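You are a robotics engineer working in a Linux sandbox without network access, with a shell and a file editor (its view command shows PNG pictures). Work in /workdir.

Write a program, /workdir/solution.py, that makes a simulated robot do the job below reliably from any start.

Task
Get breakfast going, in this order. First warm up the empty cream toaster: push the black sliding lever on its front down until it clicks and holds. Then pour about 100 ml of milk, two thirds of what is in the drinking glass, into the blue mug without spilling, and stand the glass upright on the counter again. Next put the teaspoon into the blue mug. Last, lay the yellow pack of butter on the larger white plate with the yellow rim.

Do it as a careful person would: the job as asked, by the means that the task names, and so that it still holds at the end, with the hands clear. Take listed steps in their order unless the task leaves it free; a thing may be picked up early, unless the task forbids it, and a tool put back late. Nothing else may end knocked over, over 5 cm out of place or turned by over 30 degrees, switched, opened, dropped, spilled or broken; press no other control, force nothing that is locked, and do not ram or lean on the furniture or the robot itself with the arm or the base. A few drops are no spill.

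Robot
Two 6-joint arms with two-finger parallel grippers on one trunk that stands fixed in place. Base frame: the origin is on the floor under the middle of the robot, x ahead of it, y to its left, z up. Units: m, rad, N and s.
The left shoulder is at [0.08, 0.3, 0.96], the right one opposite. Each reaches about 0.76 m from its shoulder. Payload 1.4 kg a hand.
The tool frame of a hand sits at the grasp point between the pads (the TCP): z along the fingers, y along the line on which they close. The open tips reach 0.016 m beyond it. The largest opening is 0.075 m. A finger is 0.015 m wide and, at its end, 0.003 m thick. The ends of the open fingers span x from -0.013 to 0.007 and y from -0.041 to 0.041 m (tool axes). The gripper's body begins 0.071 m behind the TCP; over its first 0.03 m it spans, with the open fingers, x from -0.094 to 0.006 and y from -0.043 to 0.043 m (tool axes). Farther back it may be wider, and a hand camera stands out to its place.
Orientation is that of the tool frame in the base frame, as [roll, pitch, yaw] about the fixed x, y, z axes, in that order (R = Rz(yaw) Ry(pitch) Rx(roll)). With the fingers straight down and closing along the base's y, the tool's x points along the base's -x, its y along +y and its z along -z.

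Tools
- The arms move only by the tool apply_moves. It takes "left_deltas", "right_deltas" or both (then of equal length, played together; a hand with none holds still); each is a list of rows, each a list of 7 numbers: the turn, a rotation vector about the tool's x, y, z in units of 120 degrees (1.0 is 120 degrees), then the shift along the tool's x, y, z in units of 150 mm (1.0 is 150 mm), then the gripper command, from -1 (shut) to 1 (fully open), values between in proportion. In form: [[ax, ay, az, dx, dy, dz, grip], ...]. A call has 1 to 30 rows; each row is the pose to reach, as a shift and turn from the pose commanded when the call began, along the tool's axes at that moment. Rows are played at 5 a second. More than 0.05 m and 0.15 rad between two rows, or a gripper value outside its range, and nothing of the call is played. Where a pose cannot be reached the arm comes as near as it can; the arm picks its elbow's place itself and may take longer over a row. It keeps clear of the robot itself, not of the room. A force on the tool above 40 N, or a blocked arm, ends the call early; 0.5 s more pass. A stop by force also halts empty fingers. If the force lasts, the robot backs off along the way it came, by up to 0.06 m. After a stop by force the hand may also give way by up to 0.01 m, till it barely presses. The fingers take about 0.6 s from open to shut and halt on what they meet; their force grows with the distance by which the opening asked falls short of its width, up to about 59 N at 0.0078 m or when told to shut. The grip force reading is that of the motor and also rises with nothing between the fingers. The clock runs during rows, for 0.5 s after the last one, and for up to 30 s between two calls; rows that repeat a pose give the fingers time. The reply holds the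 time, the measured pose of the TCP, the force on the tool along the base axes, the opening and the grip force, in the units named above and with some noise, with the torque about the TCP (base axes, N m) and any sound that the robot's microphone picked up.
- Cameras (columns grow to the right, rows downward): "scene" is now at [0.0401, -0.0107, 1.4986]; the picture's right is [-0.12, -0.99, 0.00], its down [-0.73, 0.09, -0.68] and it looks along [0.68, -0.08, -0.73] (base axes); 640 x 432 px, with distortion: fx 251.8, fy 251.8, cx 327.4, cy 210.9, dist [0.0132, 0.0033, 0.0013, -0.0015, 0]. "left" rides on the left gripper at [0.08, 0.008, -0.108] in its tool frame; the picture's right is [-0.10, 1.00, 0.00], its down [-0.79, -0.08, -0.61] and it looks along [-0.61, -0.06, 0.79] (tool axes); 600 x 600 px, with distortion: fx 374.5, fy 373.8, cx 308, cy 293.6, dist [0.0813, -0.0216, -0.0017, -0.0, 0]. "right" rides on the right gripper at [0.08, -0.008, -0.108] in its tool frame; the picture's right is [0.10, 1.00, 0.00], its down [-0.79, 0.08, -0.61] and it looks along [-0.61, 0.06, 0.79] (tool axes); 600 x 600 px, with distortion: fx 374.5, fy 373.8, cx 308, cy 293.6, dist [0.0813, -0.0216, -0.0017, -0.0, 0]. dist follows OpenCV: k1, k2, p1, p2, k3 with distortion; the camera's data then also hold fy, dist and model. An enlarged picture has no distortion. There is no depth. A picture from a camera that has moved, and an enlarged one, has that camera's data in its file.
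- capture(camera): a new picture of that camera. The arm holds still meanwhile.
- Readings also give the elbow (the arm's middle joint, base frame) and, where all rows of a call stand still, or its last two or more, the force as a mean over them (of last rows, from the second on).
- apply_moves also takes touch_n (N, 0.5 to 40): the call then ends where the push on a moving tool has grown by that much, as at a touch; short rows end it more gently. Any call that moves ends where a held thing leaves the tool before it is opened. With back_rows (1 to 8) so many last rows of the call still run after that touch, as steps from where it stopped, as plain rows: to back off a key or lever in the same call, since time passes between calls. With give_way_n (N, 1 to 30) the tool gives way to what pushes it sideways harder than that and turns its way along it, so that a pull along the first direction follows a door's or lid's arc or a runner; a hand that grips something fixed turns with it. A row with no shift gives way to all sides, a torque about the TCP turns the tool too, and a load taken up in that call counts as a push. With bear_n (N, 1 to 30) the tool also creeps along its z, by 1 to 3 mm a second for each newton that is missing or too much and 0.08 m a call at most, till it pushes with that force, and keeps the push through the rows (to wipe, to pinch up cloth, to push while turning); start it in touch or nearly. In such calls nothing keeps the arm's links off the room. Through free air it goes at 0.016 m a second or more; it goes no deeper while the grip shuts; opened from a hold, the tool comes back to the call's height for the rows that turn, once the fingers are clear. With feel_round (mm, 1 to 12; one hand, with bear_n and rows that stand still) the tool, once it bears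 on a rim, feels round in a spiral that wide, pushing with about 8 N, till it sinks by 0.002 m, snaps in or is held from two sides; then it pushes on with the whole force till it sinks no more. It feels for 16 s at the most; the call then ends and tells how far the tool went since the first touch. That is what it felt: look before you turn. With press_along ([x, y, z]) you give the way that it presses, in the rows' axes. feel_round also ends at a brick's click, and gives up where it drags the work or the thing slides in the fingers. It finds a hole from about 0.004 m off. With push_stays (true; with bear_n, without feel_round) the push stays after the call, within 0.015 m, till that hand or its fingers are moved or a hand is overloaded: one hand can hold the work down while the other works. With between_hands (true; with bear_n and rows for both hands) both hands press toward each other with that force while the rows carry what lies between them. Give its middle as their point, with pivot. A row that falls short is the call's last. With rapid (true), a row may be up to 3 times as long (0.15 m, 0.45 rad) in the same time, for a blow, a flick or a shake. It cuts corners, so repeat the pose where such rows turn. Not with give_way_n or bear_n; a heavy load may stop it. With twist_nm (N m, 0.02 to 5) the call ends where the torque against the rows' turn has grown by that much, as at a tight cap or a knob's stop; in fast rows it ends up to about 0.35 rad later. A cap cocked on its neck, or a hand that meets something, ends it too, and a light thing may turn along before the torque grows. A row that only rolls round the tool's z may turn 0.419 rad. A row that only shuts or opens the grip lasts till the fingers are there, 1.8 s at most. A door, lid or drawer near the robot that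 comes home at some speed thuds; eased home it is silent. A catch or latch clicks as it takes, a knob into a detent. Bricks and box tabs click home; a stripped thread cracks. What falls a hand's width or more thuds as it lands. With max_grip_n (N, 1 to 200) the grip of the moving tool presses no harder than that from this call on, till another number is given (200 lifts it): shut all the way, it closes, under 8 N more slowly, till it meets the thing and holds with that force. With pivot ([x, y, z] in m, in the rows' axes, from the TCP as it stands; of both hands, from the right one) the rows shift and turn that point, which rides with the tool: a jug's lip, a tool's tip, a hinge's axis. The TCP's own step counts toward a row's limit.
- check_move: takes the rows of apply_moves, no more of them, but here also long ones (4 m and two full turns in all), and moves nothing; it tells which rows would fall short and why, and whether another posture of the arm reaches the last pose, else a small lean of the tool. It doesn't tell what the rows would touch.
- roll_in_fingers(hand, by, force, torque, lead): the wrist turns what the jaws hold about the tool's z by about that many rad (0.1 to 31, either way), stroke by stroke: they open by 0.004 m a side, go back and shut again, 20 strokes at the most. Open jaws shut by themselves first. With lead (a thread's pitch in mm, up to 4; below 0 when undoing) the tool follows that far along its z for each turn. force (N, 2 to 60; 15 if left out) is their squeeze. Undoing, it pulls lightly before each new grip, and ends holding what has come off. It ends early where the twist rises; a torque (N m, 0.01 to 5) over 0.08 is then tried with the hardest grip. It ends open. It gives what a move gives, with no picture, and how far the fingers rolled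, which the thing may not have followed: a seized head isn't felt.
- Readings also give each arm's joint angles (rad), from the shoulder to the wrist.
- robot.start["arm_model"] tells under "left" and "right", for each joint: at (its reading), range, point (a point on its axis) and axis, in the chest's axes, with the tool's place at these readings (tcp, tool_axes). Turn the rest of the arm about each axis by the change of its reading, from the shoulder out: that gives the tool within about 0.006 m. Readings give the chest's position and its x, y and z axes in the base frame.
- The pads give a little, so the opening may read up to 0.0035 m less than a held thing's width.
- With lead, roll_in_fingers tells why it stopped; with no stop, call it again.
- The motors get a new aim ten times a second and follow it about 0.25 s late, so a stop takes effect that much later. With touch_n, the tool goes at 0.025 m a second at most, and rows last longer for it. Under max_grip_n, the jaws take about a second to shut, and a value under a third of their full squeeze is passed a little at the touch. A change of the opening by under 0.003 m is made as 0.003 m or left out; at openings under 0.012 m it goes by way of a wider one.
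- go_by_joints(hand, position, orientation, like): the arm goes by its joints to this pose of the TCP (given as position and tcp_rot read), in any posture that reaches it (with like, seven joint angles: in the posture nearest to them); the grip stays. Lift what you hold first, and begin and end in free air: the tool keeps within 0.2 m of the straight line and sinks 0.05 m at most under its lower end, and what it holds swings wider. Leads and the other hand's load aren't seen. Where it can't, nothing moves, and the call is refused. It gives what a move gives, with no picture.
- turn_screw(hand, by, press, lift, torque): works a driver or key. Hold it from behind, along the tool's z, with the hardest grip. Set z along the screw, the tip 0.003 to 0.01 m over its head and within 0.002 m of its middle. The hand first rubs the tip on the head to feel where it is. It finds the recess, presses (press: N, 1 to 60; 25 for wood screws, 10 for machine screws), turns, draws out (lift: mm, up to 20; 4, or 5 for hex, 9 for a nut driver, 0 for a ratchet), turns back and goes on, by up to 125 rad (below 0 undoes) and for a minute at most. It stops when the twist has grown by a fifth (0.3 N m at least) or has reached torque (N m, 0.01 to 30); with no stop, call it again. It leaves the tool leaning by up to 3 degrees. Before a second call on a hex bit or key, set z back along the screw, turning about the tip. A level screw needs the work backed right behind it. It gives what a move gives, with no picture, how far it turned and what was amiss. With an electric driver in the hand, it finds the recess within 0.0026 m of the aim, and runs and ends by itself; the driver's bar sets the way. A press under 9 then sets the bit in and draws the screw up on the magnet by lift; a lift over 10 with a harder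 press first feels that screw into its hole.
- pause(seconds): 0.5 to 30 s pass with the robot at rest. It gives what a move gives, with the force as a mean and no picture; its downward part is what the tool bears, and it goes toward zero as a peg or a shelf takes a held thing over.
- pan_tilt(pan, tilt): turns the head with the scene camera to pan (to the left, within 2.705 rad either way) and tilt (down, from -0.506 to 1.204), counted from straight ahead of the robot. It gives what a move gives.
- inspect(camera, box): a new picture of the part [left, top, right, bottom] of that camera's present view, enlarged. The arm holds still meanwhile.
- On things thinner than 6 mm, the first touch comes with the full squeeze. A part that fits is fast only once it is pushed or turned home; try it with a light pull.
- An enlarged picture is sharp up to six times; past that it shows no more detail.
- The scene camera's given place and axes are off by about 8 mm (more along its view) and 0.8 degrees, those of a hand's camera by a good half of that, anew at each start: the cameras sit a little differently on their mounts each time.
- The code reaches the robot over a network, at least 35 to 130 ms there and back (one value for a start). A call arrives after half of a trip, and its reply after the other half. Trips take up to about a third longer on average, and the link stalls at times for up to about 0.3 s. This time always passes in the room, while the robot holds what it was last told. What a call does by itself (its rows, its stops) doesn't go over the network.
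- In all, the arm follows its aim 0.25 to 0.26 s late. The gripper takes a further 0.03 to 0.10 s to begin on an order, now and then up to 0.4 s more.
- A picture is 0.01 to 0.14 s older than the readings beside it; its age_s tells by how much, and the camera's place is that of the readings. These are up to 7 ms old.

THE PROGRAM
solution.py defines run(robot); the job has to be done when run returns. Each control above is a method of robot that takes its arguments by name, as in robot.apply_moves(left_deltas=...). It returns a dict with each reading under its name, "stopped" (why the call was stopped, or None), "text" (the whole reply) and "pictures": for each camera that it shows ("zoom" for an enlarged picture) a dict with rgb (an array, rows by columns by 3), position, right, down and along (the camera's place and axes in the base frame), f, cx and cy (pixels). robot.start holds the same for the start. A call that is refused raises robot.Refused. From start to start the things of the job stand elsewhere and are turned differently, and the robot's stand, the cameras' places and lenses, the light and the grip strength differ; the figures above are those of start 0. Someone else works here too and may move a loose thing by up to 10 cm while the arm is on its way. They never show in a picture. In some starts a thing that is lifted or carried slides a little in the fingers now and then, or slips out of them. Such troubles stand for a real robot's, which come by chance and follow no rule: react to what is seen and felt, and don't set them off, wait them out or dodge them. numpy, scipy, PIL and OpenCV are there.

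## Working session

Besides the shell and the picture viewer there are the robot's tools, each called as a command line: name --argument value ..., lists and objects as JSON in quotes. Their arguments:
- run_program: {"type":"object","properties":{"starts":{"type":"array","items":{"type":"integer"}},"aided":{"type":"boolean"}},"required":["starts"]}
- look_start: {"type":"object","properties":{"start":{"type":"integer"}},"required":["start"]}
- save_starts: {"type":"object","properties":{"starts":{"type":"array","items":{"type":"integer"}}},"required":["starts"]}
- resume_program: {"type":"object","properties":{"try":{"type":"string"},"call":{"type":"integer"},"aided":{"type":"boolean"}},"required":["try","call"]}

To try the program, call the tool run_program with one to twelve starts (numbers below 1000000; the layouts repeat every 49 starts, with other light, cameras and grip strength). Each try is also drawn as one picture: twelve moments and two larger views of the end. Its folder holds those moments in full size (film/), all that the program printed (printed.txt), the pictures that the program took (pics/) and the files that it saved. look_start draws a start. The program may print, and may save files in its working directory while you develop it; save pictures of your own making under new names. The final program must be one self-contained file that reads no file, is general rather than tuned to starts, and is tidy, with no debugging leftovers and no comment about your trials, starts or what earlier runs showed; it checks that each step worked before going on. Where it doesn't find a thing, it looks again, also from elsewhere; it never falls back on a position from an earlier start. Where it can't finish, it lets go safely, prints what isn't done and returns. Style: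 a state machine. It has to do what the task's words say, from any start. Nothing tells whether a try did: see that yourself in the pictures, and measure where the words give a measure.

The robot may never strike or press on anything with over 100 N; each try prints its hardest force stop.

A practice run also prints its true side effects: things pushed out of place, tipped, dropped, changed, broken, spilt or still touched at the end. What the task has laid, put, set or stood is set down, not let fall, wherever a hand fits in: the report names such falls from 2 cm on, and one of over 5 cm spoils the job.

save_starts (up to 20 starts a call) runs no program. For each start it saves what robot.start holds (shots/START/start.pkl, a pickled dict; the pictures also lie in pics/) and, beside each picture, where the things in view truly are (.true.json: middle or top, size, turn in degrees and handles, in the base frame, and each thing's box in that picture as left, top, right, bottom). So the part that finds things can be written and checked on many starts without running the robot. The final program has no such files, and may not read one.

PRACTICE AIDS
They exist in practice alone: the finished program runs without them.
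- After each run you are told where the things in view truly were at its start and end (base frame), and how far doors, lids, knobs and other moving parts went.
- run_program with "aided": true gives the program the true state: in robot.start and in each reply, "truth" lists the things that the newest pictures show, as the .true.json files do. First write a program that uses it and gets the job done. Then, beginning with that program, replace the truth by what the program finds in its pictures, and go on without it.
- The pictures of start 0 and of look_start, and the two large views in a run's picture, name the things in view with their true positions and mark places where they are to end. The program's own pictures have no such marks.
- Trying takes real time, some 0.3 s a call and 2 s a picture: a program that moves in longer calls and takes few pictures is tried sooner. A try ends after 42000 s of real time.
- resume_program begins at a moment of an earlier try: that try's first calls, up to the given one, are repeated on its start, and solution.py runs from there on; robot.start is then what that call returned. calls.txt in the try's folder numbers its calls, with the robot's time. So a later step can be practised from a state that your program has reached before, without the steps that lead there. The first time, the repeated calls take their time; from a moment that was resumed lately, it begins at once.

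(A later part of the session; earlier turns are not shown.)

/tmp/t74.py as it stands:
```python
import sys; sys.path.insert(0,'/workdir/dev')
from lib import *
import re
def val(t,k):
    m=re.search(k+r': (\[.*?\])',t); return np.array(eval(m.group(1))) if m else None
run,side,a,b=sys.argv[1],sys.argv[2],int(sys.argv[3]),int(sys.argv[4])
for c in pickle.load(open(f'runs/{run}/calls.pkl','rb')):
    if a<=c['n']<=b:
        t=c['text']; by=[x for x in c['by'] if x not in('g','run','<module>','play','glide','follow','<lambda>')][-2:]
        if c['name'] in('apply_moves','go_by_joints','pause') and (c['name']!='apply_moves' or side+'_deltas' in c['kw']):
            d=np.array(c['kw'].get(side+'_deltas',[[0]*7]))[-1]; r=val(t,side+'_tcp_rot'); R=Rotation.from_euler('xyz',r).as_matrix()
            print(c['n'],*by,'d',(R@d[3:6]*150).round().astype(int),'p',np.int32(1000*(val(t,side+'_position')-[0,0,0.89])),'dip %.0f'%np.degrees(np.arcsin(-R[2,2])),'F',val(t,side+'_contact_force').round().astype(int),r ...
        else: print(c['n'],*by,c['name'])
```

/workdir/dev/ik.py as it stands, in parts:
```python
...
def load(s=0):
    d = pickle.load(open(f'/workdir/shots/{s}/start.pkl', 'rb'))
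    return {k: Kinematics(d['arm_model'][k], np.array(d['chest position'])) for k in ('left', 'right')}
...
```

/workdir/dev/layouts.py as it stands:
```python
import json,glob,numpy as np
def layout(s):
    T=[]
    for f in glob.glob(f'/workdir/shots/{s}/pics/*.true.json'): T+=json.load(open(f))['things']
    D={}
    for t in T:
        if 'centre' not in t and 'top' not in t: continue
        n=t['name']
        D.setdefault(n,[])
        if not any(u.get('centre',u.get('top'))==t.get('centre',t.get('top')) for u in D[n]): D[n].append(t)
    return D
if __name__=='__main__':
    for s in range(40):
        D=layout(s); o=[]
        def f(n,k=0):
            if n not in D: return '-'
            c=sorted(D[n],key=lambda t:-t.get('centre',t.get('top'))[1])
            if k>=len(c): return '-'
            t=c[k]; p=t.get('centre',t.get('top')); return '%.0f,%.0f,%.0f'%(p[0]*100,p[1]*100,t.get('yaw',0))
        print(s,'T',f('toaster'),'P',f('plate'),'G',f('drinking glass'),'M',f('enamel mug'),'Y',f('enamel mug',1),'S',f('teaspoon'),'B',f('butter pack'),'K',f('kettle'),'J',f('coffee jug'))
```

View /workdir/runs/022_start7/film.png

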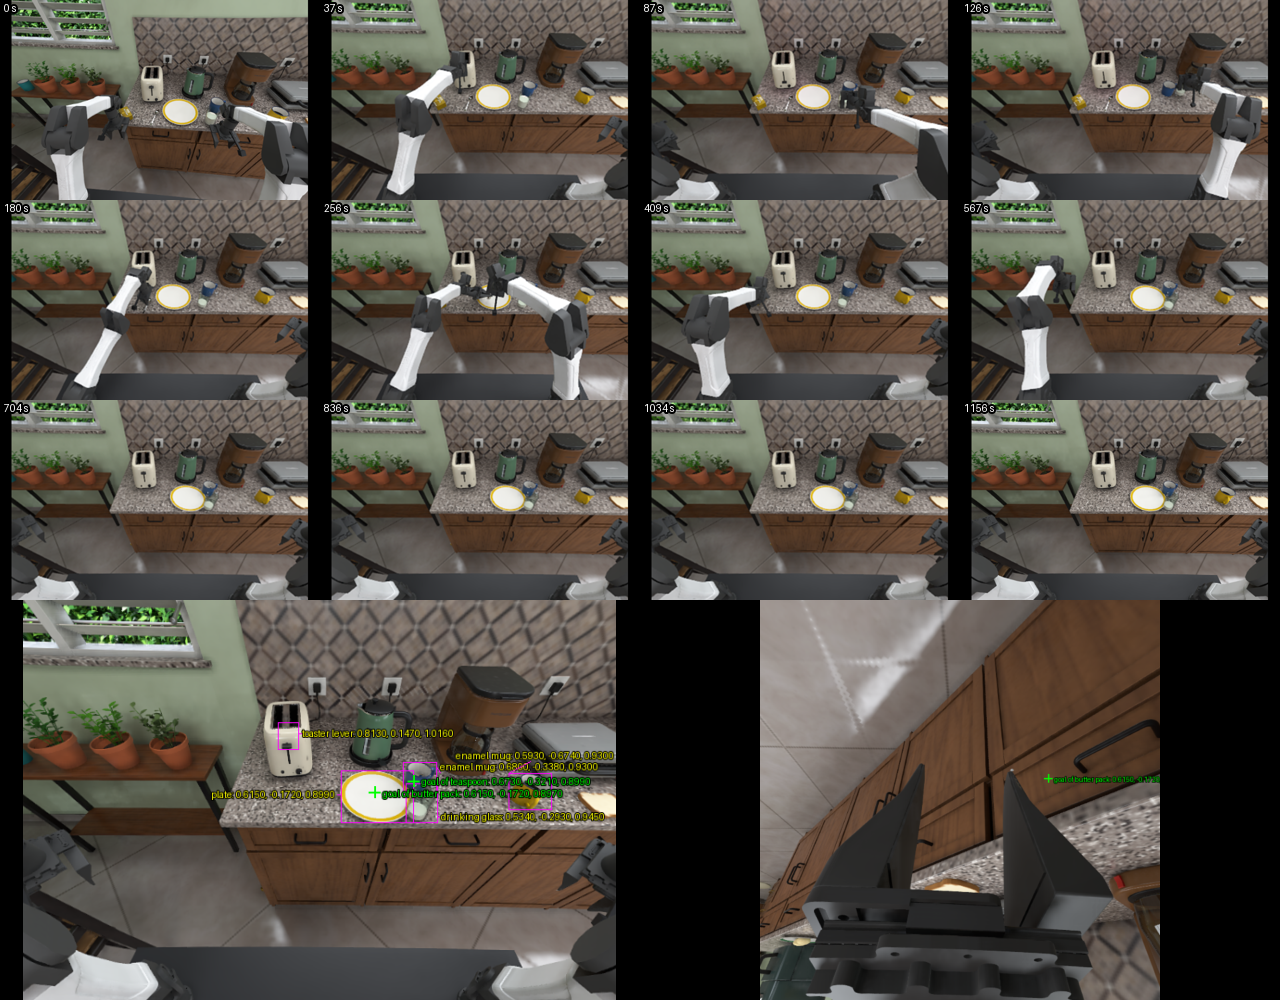

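```bash
cd /workdir; python3 - <<'E'
import pickle
C=pickle.load(open('runs/022_start7/calls.pkl','rb'))
for c in C:
    if c['n'] in (97,98,99): print(c['n'], c['kw'].keys()); print(c['text'][:1400]); print()
E
python3 /tmp/t74.py 022_start7 left 205 262 | grep -v "inspect"
```

```text
97 dict_keys(['left_deltas'])
time_s: 180.0
left_position: [0.5577, 0.0927, 0.9403]
left_tcp_rot: [-3.094, 0.396, 2.873]
left_contact_force: [-9.9, 4.5, -4.5]
left_moment: [-0.02, -0.02, -0.01]
left_opening: 0.0048
left_grip_force: 33.9
left_joint angles: [0.386, 1.07, 0.0, 0.367, 1.306, 1.569, 0.108]
left_elbow: [0.293, 0.2049, 1.0869]
right_position: [0.2395, -0.5143, 0.996]
right_tcp_rot: [3.133, 0.234, 2.176]
right_contact_force: [-0.7, 2.6, -1.2]
right_moment: [-0.05, -0.03, -0.01]
right_opening: 0.0748
right_grip_force: 0.1
right_joint angles: [-0.88, -0.019, 0.0, 1.766, 1.161, 1.581, 0.082]
right_elbow: [0.07, -0.312, 1.2239]
left joints allow a turn about the tool's z of: [2.094, -1.92]
chest position: [0.0002, 0.0002, 0.9599]
chest axes: [[1.0, 0.0, 0.0], [0.0, 1.0, 0.0], [0.0, 0.0, 1.0]]
head pan, tilt: [0.0, 0.819]

98 dict_keys(['right_deltas'])
time_s: 182.3
left_position: [0.5524, 0.0952, 0.9263]
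left_tcp_rot: [-3.1, 0.349, 2.871]
left_contact_force: [7.0, -2.5, 1.0]
left_mean force: [-31.26, 12.54, -12.88]
left_moment: [0.02, 0.09, -0.03]
left_opening: 0.0048
left_grip_force: 33.9
left_joint angles: [0.386, 1.084, 0.0, 0.391, 1.316, 1.567, 0.106]
left_elbow: [0.295, 0.2052, 1.084]
right_position: [0.2401, -0.5141, 0.996]
right_tcp_rot: [3.135, 0.234, 2.18]
right_contact_force: [0.0, -0.8, -0.3]
right_mean force: [-0.7, 0.76, -0.85]
right_moment: [0.03, -0.02, 0.04]
right_opening: 0.0481
right_grip_force: 0.0
right_joint angles: [-0.876, -0.019, 0.0, 1.766, 1.161, 1.583, 0.082]
right_elbow: [0.07, -0.312, 1.2239]
right joints allow a turn about the tool's z of: [2.094, -2.269]
chest position: [0.0002, 0.0002, 0.9599]
chest axes: [[1.0, 0.0, 0.0], [0.0, 1.0, 0.0], [0.0, 0.0, 1.0]]
head pan, tilt: [0.0, 0.819]
stops so far: 1, the hardest at 40 N
stopped in row 1 (left hand): the force on the tool passed its limit at 40 N (the readings are from after the stop); the commanded pose is now the measured one

99 dict_keys(['left_deltas'])
time_s: 183.9
left_position: [0.5512, 0.0954, 0.9217]
left_tcp_rot: [3.096, 0.358, 2.845]
left_contact_force: [-10.3, 5.4, -2.1]
left_moment: [-0.07, -0.05, -0.02]
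left_opening: 0.0048
left_grip_force: 33.9
left_joint angles: [0.412, 1.044, 0.0, 0.487, 1.258, 1.656, 0.108]
left_elbow: [0.287, 0.201, 1.093]
right_position: [0.2399, -0.5142, 0.996]
right_tcp_rot: [3.133, 0.234, 2.18]
right_contact_force: [0.7, -0.7, -0.8]
right_moment: [0.01, -0.01, 0.05]
right_opening: 0.0479
right_grip_force: 0.1
right_joint angles: [-0.878, -0.019, 0.0, 1.766, 1.161, 1.583, 0.082]
right_elbow: [0.07, -0.312, 1.2239]
left joints allow a turn about the tool's z of: [2.094, -1.92]
chest position: [0.0002, 0.0002, 0.9599]
chest axes: [[1.0, 0.0, 0.0], [0.0, 1.0, 0.0], [0.0, 0.0, 1.0]]
head pan, tilt: [0.0, 0.819]
stops so far: 1, the hardest at 40 N

208 approach grip d [0 0 0] p [212 537 134] dip 70 F [ 2  0 -1] 0.075
209 approach travel d [ 198 -350  -38] p [480 243  95] dip 39 F [-4  2 -1] 0.075
210 look picture capture
211 approach go d [ 32  30 -39] p [515 266  67] dip 37 F [-5  0  2] 0.075
212 look picture capture
213 approach settle d [12  3 -1] p [529 268  65] dip 36 F [-5  0  3] 0.075
214 approach settle d [1 1 0] p [531 268  66] dip 36 F [-5  1  1] 0.075
215 approach settle d [0 1 0] p [531 268  66] dip 36 F [-5  0  2] 0.075
216 enter proceed d [ 28  26 -32] p [561 294  34] dip 35 F [-3  0  1] 0.075
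217 look picture capture
218 enter settle d [-2  2  1] p [556 297  30] dip 36 F [-4  0  1] 0.075
219 enter settle d [ 2 -1  4] p [556 298  29] dip 36 F [-1 -1  1] 0.075
220 enter settle d [ 2 -2  4] p [556 298  30] dip 36 F [ 4 -3  1] 0.075
221 enter settle d [ 2 -2  4] p [556 298  30] dip 36 F [ 3 -1  0] 0.075
222 hold grip d [0 0 0] p [557 298  30] dip 36 F [ 4 -2  0] 0.0649
223 look picture capture
224 take_butter go d [ 2  3 33] p [550 301  45] dip 38 F [ 1  0 -4] 0.0636
225 look picture capture
226 lay_butter travel d [ -92 -167   30] p [582 126  86] dip 37 F [-3  2 -2] 0.063
227 lay_butter travel d [ -85 -179  -36] p [643 -49  78] dip 30 F [-7 10 -1] 0.063
229 _lower2 lower d [  0   1 -18] p [649 -50  67] dip 28 F [ 8 -1  4] 0.063
230 look picture capture
231 recover travel d [-132   93   52] p [583  76  72] dip 35 F [ 6 -4 -2] 0.0609
232 recover travel d [-155  162  -41] p [559 293  43] dip 37 F [ 1  0 -2] 0.0615
233 _lower2 lower d [-1  0 -8] p [560 295  42] dip 36 F [ 4 -2  2] 0.0615
234 look picture capture
235 lower settle d [0 1 0] p [560 296  42] dip 36 F [ 4 -2  2] 0.0613
236 _lower2 lower d [-10   0 -30] p [563 298  38] dip 34 F [ 0 -2  6] 0.0611
237 _lower2 lower d [  0   0 -12] p [563 298  36] dip 33 F [-2 -1  8] 0.0609
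238 _lower2 lower d [ 3  1 20] p [563 298  37] dip 33 F [1 0 4] 0.0609
239 let_go grip d [0 0 0] p [557 300  32] dip 34 F [0 0 2] 0.075
240 set_down let_go d [-29 -28  29] p [524 276  45] dip 36 F [4 0 0] 0.075
241 park travel d [-309  243  142] p [212 540 133] dip 70 F [4 3 2] 0.075
244 approach travel d [ 243 -328  -14] p [517 280  91] dip 38 F [-4  2 -1] 0.075
245 look picture capture
246 approach go d [ 33  29 -40] p [555 302  64] dip 37 F [-7 -1  2] 0.075
247 look picture capture
248 approach settle d [14  3  1] p [570 303  62] dip 36 F [-9  1 -1] 0.075
249 approach settle d [2 1 3] p [572 304  63] dip 36 F [-6  0  0] 0.075
250 approach settle d [1 0 2] p [572 305  63] dip 36 F [-4  1  0] 0.075
251 approach settle d [0 0 2] p [572 305  64] dip 36 F [-5  0  0] 0.075
252 enter proceed d [ 24  29 -33] p [593 337  30] dip 36 F [-6  0 -1] 0.075 heard: thud
253 look picture capture
254 enter settle d [ 5 -4  3] p [597 335  31] dip 35 F [-5  0  1] 0.075
255 enter settle d [ 1 -2  2] p [600 334  32] dip 36 F [-7  2 -1] 0.075
256 hold grip d [0 0 0] p [601 333  35] dip 35 F [-2  0  0] 0.0002
257 let_go grip d [0 0 0] p [601 332  35] dip 35 F [-3  1  0] 0.0748
258 recover let_go d [-29 -28  29] p [575 305  55] dip 36 F [5 0 0] 0.0748
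259 park travel d [-329  227  178] p [210 539 133] dip 70 F [2 3 2] 0.0748
```

```bash
cd /workdir; cat runs/022_start13/printed.txt; echo; python3 /tmp/t74.py 022_start13 right 36 140 | grep -v "inspect" | cut -c1-110
```

```text
take_glass: the glass is not seen where it was
glass 66.1 slid 36 take_glass: the glass is not as expected in the fingers
low -0/9 take_glass: the glass is not seen where it was
[83 heard: pop] take_glass: the glass is not seen where it was
take_glass: the glass is not seen where it was
glass 66.1 slid 9 slid 12 slid 28 pour_milk: the glass is not as expected in the fingers
low -39/8 Not done: pour the milk and stand the glass on the counter
Not done: put the teaspoon into the mug
Not done: lay the butter on the plate
lost 4/22 
36 press_lever let_go apply_moves
37 park travel apply_moves
41 ready grip d [0 0 0] p [ 239 -520  109] dip 74 F [0 1 0] 0.0749
42 ready travel d [ -6 350  34] p [ 490 -278  149] dip 66 F [-4 -2 -3] 0.0749
43 ready travel d [-139  220  -78] p [506 -17  65] dip 61 F [6 5 2] 0.0749
44 look picture capture
45 approach travel d [-113  -95   63] p [ 520 -135  174] dip 32 F [3 2 1] 0.0749
46 look picture capture
47 park travel d [-460 -120  129] p [ 231 -531  118] dip 71 F [ 2 -3  2] 0.0749
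50 approach travel d [-49 487 -31] p [ 517 -140  175] dip 32 F [2 1 2] 0.0749
51 look picture capture
52 approach go d [ 59  -6 -64] p [ 573 -143  111] dip 31 F [-5 -2  0] 0.0749
53 look picture capture
54 approach settle d [-4 -2 -1] p [ 573 -144  106] dip 32 F [3 3 0] 0.0749
55 approach settle d [-4 -2  3] p [ 569 -145  105] dip 32 F [9 5 1] 0.0749
56 approach settle d [-1 -1  3] p [ 569 -147  110] dip 31 F [4 2 0] 0.0749
57 enter proceed d [ 41  -8 -28] p [ 605 -157   88] dip 31 F [-5 -1 -1] 0.0749
58 look picture capture
59 enter settle d [ 3  1 -5] p [ 608 -155   83] dip 31 F [-4 -1  0] 0.0749
60 hold grip d [0 0 0] p [ 609 -155   84] dip 31 F [-5 -1  0] 0.0661
61 look picture capture
62 look picture capture
63 recover travel d [ 4  2 37] p [ 601 -156   87] dip 34 F [-4 -2 -4] 0.0661
64 _lower2 lower d [-1  0 -8] p [ 602 -156   87] dip 33 F [ 2  1 -2] 0.0661
65 look picture capture
66 lower settle d [4 0 7] p [ 606 -156   90] dip 32 F [-1  0 -3] 0.0661
67 lower settle d [2 0 5] p [ 609 -155   93] dip 31 F [ 2  2 -4] 0.0661
68 lower settle d [ 0 -1  2] p [ 609 -155   93] dip 31 F [ 1  1 -5] 0.0661
69 lower settle d [0 0 3] p [ 609 -155   91] dip 31 F [ 5  3 -3] 0.0661
70 _lower2 lower d [-14  -1 -46] p [ 609 -154   84] dip 30 F [1 1 0] 0.0661
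71 _lower2 lower d [  0   0 -12] p [ 610 -154   83] dip 29 F [2 2 5] 0.0661
72 _lower2 lower d [ 1  1 14] p [ 610 -153   84] dip 29 F [2 1 0] 0.0661
73 let_go grip d [0 0 0] p [ 610 -153   84] dip 29 F [ 0 -1  1] 0.0749
74 set_down let_go d [-43   7  25] p [ 572 -146  104] dip 29 F [5 1 0] 0.0749
75 park travel d [-458 -123  195] p [ 228 -530  118] dip 71 F [ 2 -2  2] 0.0749
78 approach travel d [-49 488 -32] p [ 516 -139  173] dip 32 F [-4 -3 -2] 0.0749
79 look picture capture
80 park travel d [-464 -116  104] p [ 230 -529  120] dip 71 F [-1  0 -1] 0.0749
83 approach travel d [-49 489 -30] p [ 519 -136  173] dip 32 F [-3 -2  0] 0.0749 heard: pop
84 look picture capture
85 park travel d [-466 -119  106] p [ 231 -530  120] dip 71 F [ 2 -2  1] 0.0749
88 approach travel d [-50 489 -31] p [ 517 -138  172] dip 32 F [-4 -4 -2] 0.0749
89 look picture capture
90 park travel d [-466 -118  107] p [ 228 -528  120] dip 71 F [ 2 -2  2] 0.0749
93 approach travel d [-50 489 -32] p [ 517 -137  172] dip 32 F [-4 -2 -2] 0.0749
94 look picture capture
95 approach go d [ 62  -9 -63] p [ 579 -144  110] dip 32 F [-5 -2 -1] 0.0749
96 look picture capture
97 approach settle d [-8 -2  0] p [ 576 -145  101] dip 32 F [4 2 1] 0.0749
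98 approach settle d [-5 -1  7] p [ 571 -146  111] dip 31 F [5 1 1] 0.0749
99 approach settle d [-2  0 -1] p [ 569 -146  110] dip 31 F [8 3 2] 0.0749
100 enter proceed d [ 41  -8 -28] p [ 604 -154   89] dip 30 F [-4 -2  0] 0.0749
101 look picture capture
102 enter settle d [ 5  0 -6] p [ 610 -153   83] dip 31 F [-6 -2 -2] 0.0749
103 hold grip d [0 0 0] p [ 611 -154   85] dip 31 F [-1  1  1] 0.0661
104 look picture capture
105 look picture capture
106 take_glass go d [ 9  4 69] p [ 610 -153  110] dip 32 F [ 2  2 -4] 0.0661
107 look picture capture
108 pour_milk travel d [-181   32   17] p [ 431 -120  121] dip 33 F [ 3  4 -2] 0.0661
109 look picture capture
110 recover travel d [69 33 86] p [495 -91 215] dip 33 F [-4 -3 -7] 0.0661
111 recover travel d [ 99 -67 -67] p [ 597 -155  135] dip 33 F [ 7  4 -2] 0.0661
112 _lower2 lower d [-1  0 -8] p [ 598 -156  128] dip 33 F [ 6  4 -2] 0.0661
113 look picture capture
114 lower settle d [-1 -2  7] p [ 596 -157  135] dip 32 F [ 7  3 -1] 0.0661
115 _lower2 lower d [-16  -3 -49] p [ 587 -159  102] dip 35 F [ 0  0 -3] 0.0661
116 _lower2 lower d [ -1   0 -12] p [ 585 -160   92] dip 36 F [ 0  1 -1] 0.0661
117 _lower2 lower d [ -1   0 -12] p [ 589 -158   87] dip 34 F [1 1 0] 0.0661
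118 _lower2 lower d [  0   0 -12] p [ 594 -157   86] dip 33 F [1 2 2] 0.0657
119 _lower2 lower d [-3  1  0] p [ 594 -156   86] dip 33 F [0 0 0] 0.0657
120 let_go grip d [0 0 0] p [ 593 -157   86] dip 33 F [ 0 -1  0] 0.0749
121 set_down let_go d [-41   7  27] p [ 556 -149  110] dip 33 F [4 2 0] 0.0749
122 park travel d [-457 -120  169] p [ 228 -533  121] dip 71 F [ 4 -4  3] 0.0749
```

```bash
cd /workdir; cat src/22_solids.py
```

```text
def hull_of(pixels):
    """The convex hull's corners, and the outward normals of the sides that begin at them."""
    corners = pixels[cv2.convexHull(pixels.astype(np.float32), returnPoints=False).ravel()]
    sides = np.roll(corners, -1, 0) - corners
    return corners, unit(np.column_stack([sides[:, 1], -sides[:, 0]]) + 1e-9)


def fit_solid(view, shape, x, scale, strength, reaches=(0.016, 0.008, 0.004, 0.002)):
    """Moves a convex solid, given by its points shape(x), till its outline lies on the picture's edges.

    Returns x and the share of the outline that is borne out."""
    x, share = np.array(x, float), 0.0
    for reach in reaches:
        points = shape(x)
        if ((points - view.eye) @ view.T[:3, 2]).min() < 0.02:
            return x, 0.0
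        corners, normals = hull_of(view.project(points))
        ends = np.vstack([corners, corners[:1]])
        run = np.concatenate([[0], np.cumsum(np.linalg.norm(np.diff(ends, axis=0), axis=1))])
        at = (np.arange(120) + 0.5) / 120 * run[-1]
        spots = np.column_stack([np.interp(at, run, ends[:, k]) for k in (0, 1)])
        normals = normals[np.searchsorted(run, at) - 1]
        metre = 1 / view.pixel_size(points.mean(0))
        offsets = np.arange(-reach * metre - 8, reach * metre + 2.1, 0.5)
        lines = spots[:, None] + offsets[:, None] * normals[:, None]
        edge = (strength(lines) * view.shows(lines + 2 * normals[:, None]) * view.shows(lines))[:, 16:-4]
        visible = view.shows(spots + 3 * normals)
        found = visible & (edge.max(1) > 1)
        edge = edge * np.exp(-0.5 * (offsets[16:-4] / (reach * metre)) ** 2)
        hits = lines[np.arange(120), 16 + edge.argmax(1)][found]
        if len(hits) < 20:
            return x, 0.0

        def misfit(step):
            corners, normals = hull_of(view.project(shape(x + step * scale)))
            return np.concatenate([(hits @ normals.T - (corners * normals).sum(1)).max(1) / (reach * metre / 4), 0.3 * step])

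        best = optimize.least_squares(misfit, np.zeros(len(x)), loss="cauchy", max_nfev=15, diff_step=1e-3)
        x = x + best.x * scale
        share = (np.abs(best.fun[:len(hits)]) * reach / 4 < 0.0012).sum() / max(visible.sum(), 80)
    return x, share


def falling(image, least):
    """Edge strength for fit_solid: the image's value drops on the way out."""
    return lambda lines: -ndimage.gaussian_filter1d(sample(image, lines), 2, order=1, axis=1) / least


def thick_spots(view, mask, height, least, most):
    """Middles of the parts of a mask whose inscribed circle has a radius within these bounds."""
    depth = cv2.distanceTransform(np.pad(mask.astype(np.uint8), 1), cv2.DIST_L2, 5)[1:-1, 1:-1]
    spots = []
    for _ in range(8):
        _, radius, _, middle = cv2.minMaxLoc(depth)
        place = view.drop(middle, height)
        if radius < 4:
            break
        if least < radius * view.pixel_size(place) < most and 0.3 < place[0] < 0.95 and abs(place[1]) < 0.8:
            spots.append(place[:2])
        cv2.circle(depth, middle, int(1.6 * radius), 0, -1)
    return spots


def filled(mask):
    """The mask with the holes of its parts closed."""
    return ndimage.binary_fill_holes(cv2.morphologyEx(mask.astype(np.uint8), cv2.MORPH_CLOSE, np.ones((5, 5))))


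def mug_shape(x):
    return np.vstack([circle(MUG_RADIUS - 0.002, 0.002, 40), circle(MUG_RADIUS, MUG_HEIGHT - 0.001, 40)]) + on_counter(x)


def find_mug(view, hints=()):
    """The blue mug's foot, and the bearings that its handle may have."""
    tint = view.tint("blue")
    blue = (tint > 0.27) & view.free
    seeds = [foot[:2] for foot in hints]
    for part in blobs(blue, 400)[:2]:
        body = cv2.fillConvexPoly(np.zeros(blue.shape, np.uint8), cv2.convexHull(pixels_of(part).astype(np.int32)), 1)
        seeds += [spot for share in (0.5, 0.25) for spot in thick_spots(view, body, share * MUG_HEIGHT, 0.02, 0.07)[:1]]
    found = [fit_solid(view, mug_shape, seed, 0.02, falling(tint, 0.02)) for seed in seeds]
    found = [(x, share) for x, share in found if share and blue[view.silhouette(mug_shape(x)) & view.free].mean() > 0.3]
    x, share = max(found, key=lambda f: f[1], default=(None, 0))
    if share < 0.45:
        return None
    return on_counter(x), handle_bearings(view, x, blue)


def handle_bearings(view, foot, blue):
    """The bearings that the mug's handle may have: one where it stands out from the body, else all those that don't."""
    loop = [(0.052, 0.068), (0.06, 0.068), (0.068, 0.065), (0.075, 0.056), (0.075, 0.044), (0.07, 0.033), (0.06, 0.025), (0.052, 0.023)]
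    pixels = view.project(np.stack([circle(*spot, 36) for spot in loop], 1) + on_counter(foot))
    telling = sample((view.free & ~view.silhouette(mug_shape(foot), 2)).astype(np.float32), pixels) > 0.99
    hit = sample(cv2.dilate(blue.astype(np.float32), np.ones((5, 5))), pixels) > 0.5
    score = (telling * np.where(hit, 1, -1)).sum(1)
    bearings = np.arange(36) * np.pi / 18
    return bearings[score >= (score.max() if score.max() >= 2 else -1)]


def mug_is_missing(view, foot):
    """Whether the view shows something other than blue where the mug's wall should be."""
    wall = view.silhouette(np.vstack([circle(MUG_RADIUS - 0.007, height) for height in (0.008, 0.07)]) + foot)
    wall &= view.free & ~view.silhouette(circle(MUG_RADIUS + 0.004, MUG_HEIGHT) + foot)
    return wall.sum() * view.pixel_size(foot) ** 2 > 0.0003 and (view.tint("blue")[wall] > 0.2).mean() < 0.85


def dark_in_mug(view, foot):
    """The area of thin dark things that show against the mug's white inside."""
    size, grey = view.pixel_size(foot + MUG_HEIGHT * UP), blur(view.grey, 0.7)
    inside = view.silhouette(circle(MUG_RADIUS - 0.007, MUG_HEIGHT) + foot) & view.free
    beside = cv2.morphologyEx(grey * inside, cv2.MORPH_CLOSE, np.ones((int(0.014 / size),) * 2))
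    return (inside & (grey < 0.85 * beside)).sum() * size ** 2


def butter_points(rounding=0.004):
    """The pack's rounded corners in the frame of its underside."""
    signs, ways = np.column_stack(combinations(*[[-1, 1]] * 3)), unit(np.column_stack(combinations(*[[0, 1]] * 3))[1:-1])
    return (signs[:, None] * (BUTTER / 2 - rounding + (rounding - 0.0003) * ways)).reshape(-1, 3) + BUTTER[2] / 2 * UP


def resting(x, plate):
    """The frame that the butter takes at a place and bearing, on the counter or the plate."""
    along, across = combinations(np.linspace(-0.047, 0.047, 21), np.linspace(-0.028, 0.028, 13))
    heights = ground(carry(lying(x), np.column_stack([along, across, 0 * along])), plate)
    height, rise, lean = optimize.linprog([1, 0, 0], -np.column_stack([1 + 0 * along, along, across]), -heights, bounds=(None, None)).x
    return lying(x, height) @ pose(R=turn([lean, -rise, 0]))


def find_butter(view, plate, hint=None):
    """The frame of the butter's underside: x along its length. No outline is sought where the plate's ring would blend with it."""
    view, tint = copy.copy(view), view.tint("yellow")
    yellow = cv2.morphologyEx(((tint > 0.4) & view.free).astype(np.uint8), cv2.MORPH_CLOSE, np.ones((5, 5)))
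    for hole in blobs(filled(yellow) & (yellow == 0), 1):
        if hole.sum() * view.pixel_size(view.drop(pixels_of(hole).mean(0), 0.04)) ** 2 < 0.0015:
            yellow[hole] = 1
    inner, outer = (view.silhouette(circle(RING_RADIUS + side * 0.01, RING_HEIGHT + side * 0.002) + plate) for side in (-1, 1))
    view.free = view.free & (inner | ~outer)

    def fit(x, scale, coarse):
        for reaches in (coarse, (0.004, 0.002)):
            corners = carry(inverse(lying(x)) @ resting(x, plate), butter_points())
            x, share = fit_solid(view, lambda x: carry(lying(x), corners), x, np.array(scale), falling(tint, 0.025), reaches)
        inside, near, far = (view.silhouette(carry(lying(x), corners), grow) & view.free for grow in (0, 5, 12))
        return x, share * (yellow[inside].sum() > 0.8 * inside.sum() and yellow[far & ~near].sum() < 0.15 * (far & ~near).sum())

    best, top = None, 0.55
    if hint is not None:
        x, share = fit([*hint[:2, 3], bearing(hint[:3, 0])], (0.005, 0.005, 0.03), (0.008,))
        best, top = (x, share + 0.2) if share > 0.5 else (best, top)
    for spot in thick_spots(view, yellow, 0.025, 0.017, 0.06)[:3] if top < 0.9 else []:
        for yaw in degrees(0, 135, 45):
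            x, share = fit([*spot, yaw], (0.02, 0.02, 0.5), (0.02, 0.016, 0.008))
            best, top = (x, share) if share > top else (best, top)
    return None if best is None else resting(best, plate)


def milk_shape(depth):
    """The column of milk in the frame of the glass's foot."""
    return np.vstack([circle(BORE, GLASS_FLOOR, 40), circle(BORE + BORE_TAPER * depth, GLASS_FLOOR + depth, 40)])


def first_edge(view):
    """Edge strength for fit_solid: the first change of colour on the way out of an even patch."""
    image = view.rgb.astype(np.float32)

    def strength(lines):
        values = sample(image, lines)
        change = np.linalg.norm(ndimage.gaussian_filter1d(values, 2, order=1, axis=1), axis=-1)
        behind = np.roll(ndimage.uniform_filter1d(change, 10, axis=1), 10, axis=1)
        return np.sqrt(np.maximum(change / (behind + 1.0) - 1, 0))

    return strength


def find_glass(view, hints=()):
    """The glass's foot and the depth of the milk in it."""
    grey = blur(view.grey, 1.0)
    rough = np.sqrt(np.maximum(blur(grey ** 2, 3) - blur(grey, 3) ** 2, 0)) / (blur(grey, 3) + 1)
    colour = blur(view.rgb.astype(np.float32), 2)
    pale = (np.ptp(colour, axis=-1) < 0.28 * colour.max(-1)) & (grey > 0.9 * np.median(grey)) & view.free
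    even = filled(cv2.morphologyEx((pale & (rough < 0.06)).astype(np.uint8), cv2.MORPH_CLOSE, np.ones((9, 9))) & pale)
    shape, found = lambda x: milk_shape(abs(x[2])) + on_counter(x), []
    seeds = [[*seed, depth] for seed in thick_spots(view, even, 0.035, 0.012, 0.042) for depth in (0.025, 0.055)]
    for seed in [[*foot[:2], depth] for foot, depth in hints] + seeds:
        x, share = fit_solid(view, shape, seed, 0.02, first_edge(view), (0.012, 0.008, 0.004, 0.002))
        if share > 0.4 and 0.004 < x[2] < 0.09:
            inside = view.silhouette(shape(x)) & view.free
            under = view.silhouette(shape(x) - 0.012 * UP) & ~view.silhouette(shape(x) - 0.003 * UP)
            found.append((share * pale[inside].sum() ** 2 / (inside.sum() + 1) ** 2 * (1 - even[under].sum() / (under.sum() + 1)), *x))
    best = max(found, default=(0,))
    return (on_counter(best[1:]), best[3]) if best[0] > 0.45 else None


def refit_glass(view, frame, axis, depth):
    """The frame of a held glass that may have slid, or turned about the fingers' axis, and the depth of its milk."""
    def moved(x):
        hinge = pose(frame[:3, 3] + 0.06 * frame[:3, 2])
        return shifted(hinge @ pose(R=turn(axis * x[3])) @ inverse(hinge) @ frame, x[:3])

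    def shape(x):
        T, points = moved(x), milk_shape(abs(x[4]))
        points[40:, 2] -= points[40:, :2] @ T[2, :2] / T[2, 2]
        return carry(T, points)

    scale, edge = np.array([0.005, 0.005, 0.01, 0.04, 0.02]), first_edge(view)
    seeds = [[0, 0, -slid, 0, guess] for slid in (0, 0.012) for guess in (depth, depth + 0.012, depth / 2)]
    x, share = max((fit_solid(view, shape, seed, scale, edge, (0.012, 0.008, 0.004, 0.002)) for seed in seeds), key=lambda fit: fit[1])
    return (moved(x), abs(x[4])) if share > 0.6 else None
```

```bash
cd /workdir; cat runs/022_start20/printed.txt; echo; python3 /tmp/t74.py 022_start20 right 44 66 | grep -v "inspect" | cut -c1-130; for s in 8 9 11 12 14 16 33; do echo "== $s"; cat runs/022_start$s/printed.txt; echo; done
```

```text
glass 67.5 pour_milk: the glass slipped out of the fingers
take_glass: the glass is not seen where it was
glass 62.6 slid 63 take_glass: the glass is not as expected in the fingers
[82 heard: pop] recover: the glass slipped out of the fingers
glass 63.0 slid 8 take_glass: the glass is not as expected in the fingers
recover: the glass slipped out of the fingers
take_glass: there is no way to take the glass and pour
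take_glass: the glass is not seen where it was
Not done: pour the milk and stand the glass on the counter
Not done: put the teaspoon into the mug
Not done: lay the butter on the plate
lost 10/24 
44 look picture capture
45 approach travel d [ -72 -118   32] p [ 509 -204  131] dip 40 F [3 1 2] 0.075
46 look picture capture
47 approach go d [ 51   0 -69] p [ 558 -206   69] dip 40 F [-2  0  1] 0.075
48 look picture capture
49 approach settle d [ 1  1 -3] p [ 559 -205   66] dip 40 F [-2 -1  1] 0.075
50 approach settle d [ 1  0 -1] p [ 560 -205   64] dip 40 F [1 1 1] 0.075
51 enter proceed d [ 41   0 -28] p [ 600 -205   33] dip 41 F [-3 -1  0] 0.075
52 look picture capture
53 enter settle d [2 0 3] p [ 604 -204   36] dip 40 F [-3 -1 -1] 0.075
54 hold grip d [0 0 0] p [ 604 -204   36] dip 40 F [-4  0  0] 0.0675
55 look picture capture
56 look picture capture
57 take_glass go d [13  4 61] p [ 601 -204   57] dip 42 F [ 1  1 -5] 0.067
58 look picture capture
59 pour_milk travel d [-103 -145  121] p [ 573 -256  197] dip 38 F [2 1 0] 0.0328 stopped in row 12 (rig
60 let_go grip d [0 0 0] p [ 572 -256  197] dip 38 F [0 0 0] 0.0747
61 recover let_go d [-39   0  31] p [ 537 -256  223] dip 38 F [3 0 0] 0.0747
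62 park travel d [-370   78   98] p [ 255 -497  104] dip 80 F [ 4 -2  3] 0.0747
63 park rebase d [0 0 0] p [ 253 -498  104] dip 80 F [ 1  2 -1] 0.0747
66 approach travel d [144 407  17] p [ 605 -252  124] dip 33 F [-2 -2  1] 0.0747
== 8
[33 stop] press_lever: the left arm fell short: stopped in row 3 (left hand): the force on the tool passed its limit at 40 N (the readings are from after the stop); the commanded pose is now the measured one
twice(16,16) glass 64.4 slid 9 left 52/53 low 1/5 dark 200 [84 heard: pop] spoon 5.0 pass 2.6 dark 248 butter 60.4 take_butter: the butter slipped out of the fingers
butter 60.7 low 1/6 lost 4/33 
== 9
glass 67.0 left 51/53 low -1/6 [80 heard: pop] dark 213 spoon 4.7 pass 2.5 dark 513 butter 60.5 low 0/8 lost 1/29 
== 11
glass 65.9 left 61/53 slid 7 low -0/6 [80 heard: pop] dark 145 spoon 5.2 pass 2.9 dark 291 butter 64.4 low -4/6 lost 1/29 
== 12
glass 67.8 left 55/53 low -1/7 dark 180 [85 heard: pop] spoon 5.0 pass 2.5 dark 557 butter 61.0 low -6/9 lost 0/29 
== 14
glass 65.4 left 54/53 slid 8 low -0/9 [81 heard: pop] dark 188 take_spoon: the fingers missed the spoon
dark 194 spoon 1.6 low -1/7 spoon-turned dark 193 spoon 4.6 pass 7.8 dark 351 turned turned butter 62.2 low -3/9 lost 5/43 
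== 16
glass 67.7 slid 29 take_glass: the glass is not as expected in the fingers
low -2/7 glass 67.7 [86 heard: pop] left 54/53 low -2/7 dark 105 spoon 5.0 pass_spoon: the spoon slipped out of the fingers
dark 101 spoon 5.6 pass 2.4 dark 344 butter 60.7 low -8/6 lost 9/40 
== 33
glass 67.1 slid 7 left 66/53 low -1/6 [79 heard: pop] dark 150 spoon 5.0 FORCED-TURN low -0/7 spoon-turned dark 154 spoon 4.8 pass 2.5 dark 376 butter 61.9 low -9/7 lost 0/34 
```

```bash
cd /workdir; cat dev/world.py dev/x_force.py; python3 dev/layouts.py | cut -c1-170
```

```text
import sys; sys.path.insert(0,'/workdir/dev')
from lib import *
from layouts import layout
import types
def world(s):
    D=layout(s); st=pickle.load(open(f'/workdir/shots/{s}/start.pkl','rb')); rb=types.SimpleNamespace(start=st)
    top=lambda n: max(D[n],key=lambda t:t['centre'][1])
    off={0:np.zeros(3)}; 
    plate=on_counter(top('plate')['centre']); m=top('enamel mug'); yaw=np.radians(m['yaw']); mug=on_counter(m['centre'])-0.0195*heading(yaw)
    glass=on_counter(top('drinking glass')['centre']); b=top('butter pack'); sp=top('teaspoon')
    k=plate-on_counter((0.58,-0.02)) if s!=8 else np.zeros(3)
    toaster=lying([0.657+k[0],0.1875+k[1],np.radians(186)])
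    butter=lying([*b['centre'][:2],np.radians(b['yaw'])]); spoon=lying([*sp['centre'][:2],np.radians(sp['yaw'])])
    cyl=lambda c,R,H: turned(np.array(c)+k[:2],lambda r,h: beyond(r-R,h-H))
    room=Room(counter=lambda p:p[...,2]-COUNTER,plate=plate_solid(pose(plate)),toaster=toaster_solid(toaster),lever=lever_solid(toaster,LEVER_TRAVEL),mug=mug_solid(pose(mug),[yaw]),glass=glass_solid(pose(glass)),butter=butter_solid(butter),spoon=spoon_solid(spoon),
      clutter=union(cyl((0.814,-0.136),0.1,0.22),cyl((0.74,-0.5),0.095,0.3),cyl((0.555,-0.63),0.05,0.08)))
    return types.SimpleNamespace(left=Arm(rb,'left'),right=Arm(rb,'right'),room=room,plate=plate,mug=mug,glass=glass,toaster=toaster,butter=butter,spoon=spoon)
if __name__=='__main__':
  vol=milk_volume(0.055); brim,last=tilt_keeping(vol),tilt_keeping(vol/3); print(vol,np.degrees([brim,last]))
  for s in range(40):
    w=world(s); t0=time.time(); o=[]
    T=plan_press(w.left,w.toaster,w.room); o.append('press dip %.0f'%np.degrees(np.arcsin(-T[2,2])))
    try:
        room=w.room.without('glass'); G=plan_glass_grasp(w.right,w.glass,w.mug,room,brim,last); g=shifted(G,-w.glass)
        tw,sp,c=plan_pour(w.right,g,w.mug,room,brim,last)
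        o.append('grasp az %.0f dip %.0f h %.3f gap %.3f | toward %.0f aside %.0f cost %.2f'%(np.degrees(bearing(G[:3,2])),np.degrees(np.arcsin(-G[2,2])),g[2,3],w.right.gap(G,room,OPEN),np.degrees(tw),np.degrees(wrap(sp+bearing(g[:3,2]))),c))
    except Trouble as e: o.append(str(e))
    print(s,*o,'%.1fs'%(time.time()-t0))

_pass = Job.pass_spoon
def pass_spoon(self):
    b = next(t['centre'] for e in _LOG for t in e['truth'] or [] if t['name'] == 'butter pack')
    near = lambda x, y: np.hypot(b[0] - x, b[1] - y) < 0.0015
    if not hasattr(self, 'forced'):
        self.forced = True
        if near(0.577, 0.357):
            _say('FORCED-TURN'); return self.turn_spoon
        if near(0.561, 0.295):
            _say('FORCED-PLATE'); return self.lay_butter
    return _pass(self)
Job.pass_spoon = pass_spoon
_after(Job, 'turn_spoon', lambda s, r: _say('spoon-turned'))
_lower = Arm.lower
def _lower2(self, goal):
    n = self.robot.n; _lower(self, goal); _say('low %.0f/%d' % (1000 * (self.pose - goal)[2, 3], self.robot.n - n))
Arm.lower = _lower2
0 T 79,20,-84 P 58,-2,0 G 58,-21,-104 M 57,-35,-106 Y 54,-62,160 S 53,18,-124 B 53,31,20 K 81,-16,-104 J 74,-50,176
1 T - P 58,-2,0 G 55,-24,123 M 55,-45,-116 Y 54,-62,160 S 51,18,38 B 51,33,30 K 81,-16,-104 J 74,-50,176
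2 T 79,20,-84 P 58,-2,0 G 54,-20,0 M 49,-40,-90 Y 54,-62,160 S 49,19,128 B 55,34,-52 K - J -
3 T - P 58,-2,0 G 60,-20,-160 M 50,-40,160 Y 54,-62,160 S 52,18,54 B 52,35,31 K 81,-16,-104 J 74,-50,176
4 T 79,15,-84 P 58,-7,0 G 49,-26,177 M 59,-38,75 Y - S 51,18,174 B 54,31,-172 K - J -
5 T - P 58,-2,0 G 56,-26,13 M 55,-38,-164 Y 54,-62,160 S 56,24,74 B 49,37,-177 K 81,-16,-104 J 74,-50,176
6 T 79,20,-84 P 58,-2,0 G 56,-28,-121 M 56,-40,-88 Y 54,-62,160 S 53,21,175 B 57,31,-76 K 81,-16,-104 J 74,-50,176
7 T - P 63,-7,0 G 55,-26,114 M 68,-34,-69 Y 59,-67,160 S 56,10,-15 B 56,30,-142 K - J -
8 T 79,20,-84 P 56,-6,-89 G 50,-30,179 M 53,-46,-161 Y 54,-62,160 S 51,19,-157 B 55,32,-63 K - J -
9 T 79,15,-84 P 58,-7,0 G 55,-25,176 M 56,-50,-91 Y 54,-67,160 S 52,12,3 B 52,24,62 K 81,-21,-104 J -
10 T - P 63,-7,0 G 61,-33,25 M 60,-49,-76 Y 59,-67,160 S 56,15,-165 B 59,30,14 K - J -
11 T 79,15,-84 P 58,-7,0 G 54,-31,-103 M 53,-44,63 Y 54,-67,160 S 50,15,-157 B 57,29,-105 K 81,-21,-104 J 74,-55,176
12 T 79,20,-84 P 58,-2,0 G 59,-20,-77 M 61,-32,22 Y 54,-62,160 S 53,20,145 B 55,32,173 K 81,-16,-104 J 74,-50,176
13 T 79,25,-84 P 58,3,0 G 61,-16,166 M 51,-22,-86 Y 54,-57,160 S 51,22,19 B 53,32,46 K - J 74,-45,176
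14 T - P 63,3,0 G 56,-16,78 M 56,-27,-172 Y 59,-57,160 S 59,27,-55 B 60,40,-84 K - J 79,-45,176
15 T 79,15,-84 P 58,-7,0 G 52,-26,90 M 56,-47,-133 Y 54,-67,160 S 50,14,-174 B 58,29,89 K - J -
16 T - P 63,-2,0 G 54,-20,175 M 67,-29,-103 Y 59,-62,160 S 59,22,-20 B 62,36,152 K - J -
17 T 79,25,-84 P 58,3,0 G 48,-16,77 M 58,-42,-82 Y - S 54,28,140 B 54,39,-10 K - J 74,-45,176
18 T 79,25,-84 P 58,3,0 G 61,-16,95 M 50,-23,-85 Y 54,-57,160 S 48,26,-119 B 57,40,-36 K - J -
19 T - P 63,-2,0 G 64,-21,101 M 61,-42,-83 Y 59,-62,160 S 59,22,-6 B 63,33,158 K - J -
20 T 79,20,-84 P 58,-2,0 G 60,-20,-91 M 50,-32,149 Y 54,-62,160 S 51,18,-158 B 56,30,-8 K - J -
21 T - P 58,-2,0 G 61,-20,-3 M 58,-46,-102 Y 54,-62,160 S 57,21,-63 B 50,34,-21 K 81,-16,-104 J 74,-50,176
22 T - P 58,-2,0 G 53,-25,-107 M 51,-40,-114 Y 54,-62,160 S 52,21,-58 B 51,35,-39 K - J -
23 T 79,20,-84 P 58,-2,0 G 49,-21,-120 M 50,-43,-45 Y 54,-62,160 S 52,18,45 B 58,34,-107 K - J -
24 T - P 63,3,0 G 54,-25,103 M 66,-24,178 Y 59,-57,160 S 55,24,72 B 64,35,-92 K - J 79,-45,176
25 T 79,25,-84 P 58,3,0 G 58,-15,-175 M 56,-42,-84 Y 54,-57,160 S 48,28,110 B 66,40,-172 K - J 74,-45,176
26 T - P 58,-2,0 G 60,-21,-166 M 51,-39,-150 Y 54,-62,160 S 50,19,167 B 49,37,-2 K - J -
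27 T 79,25,-84 P 58,3,0 G 56,-14,176 M 51,-40,-111 Y 54,-57,160 S 54,24,-41 B 51,38,-19 K - J -
28 T 79,25,-84 P 58,3,0 G 54,-20,73 M 53,-33,62 Y 54,-57,160 S 53,22,-161 B 52,38,-83 K - J -
29 T 79,25,-84 P 58,3,0 G 57,-15,170 M 51,-37,-154 Y 54,-57,160 S 55,24,162 B 56,37,-30 K - J -
30 T - P 63,3,0 G 55,-16,75 M 56,-33,125 Y 59,-57,160 S 57,24,-16 B 57,37,-110 K - J 79,-45,176
31 T 79,20,-84 P 58,-2,0 G 63,-21,-87 M 49,-38,92 Y 54,-62,160 S 57,18,42 B 58,34,105 K - J -
32 T 79,20,-84 P 58,-2,0 G 57,-21,170 M 60,-34,74 Y 54,-62,160 S 50,20,-146 B 60,35,-91 K 81,-16,-104 J 74,-50,176
33 T 79,20,-84 P 58,-2,0 G 51,-24,-3 M 56,-36,-100 Y 54,-62,160 S 51,20,-26 B 58,36,-76 K - J -
34 T - P 63,-2,0 G 58,-21,175 M 55,-42,74 Y 59,-62,160 S 61,17,177 B 60,35,-22 K - J -
35 T 79,15,-84 P 58,-7,0 G 54,-25,0 M 54,-37,-33 Y - S 53,14,8 B 58,25,94 K - J -
36 T 79,25,-84 P 58,3,0 G 59,-16,-170 M 50,-31,121 Y 54,-57,160 S 57,25,101 B 60,42,157 K - J -
37 T - P 63,3,0 G 59,-18,-154 M 55,-31,-21 Y 59,-57,160 S 61,28,-15 B 61,38,139 K - J -
38 T 79,20,-84 P 58,-2,0 G 59,-20,-77 M 50,-45,-176 Y 54,-62,160 S 54,18,-31 B 55,31,166 K 81,-16,-104 J 74,-50,176
39 T 79,20,-84 P 58,-2,0 G 48,-22,4 M 55,-45,177 Y 54,-62,160 S 56,18,-147 B 55,34,25 K - J -
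```

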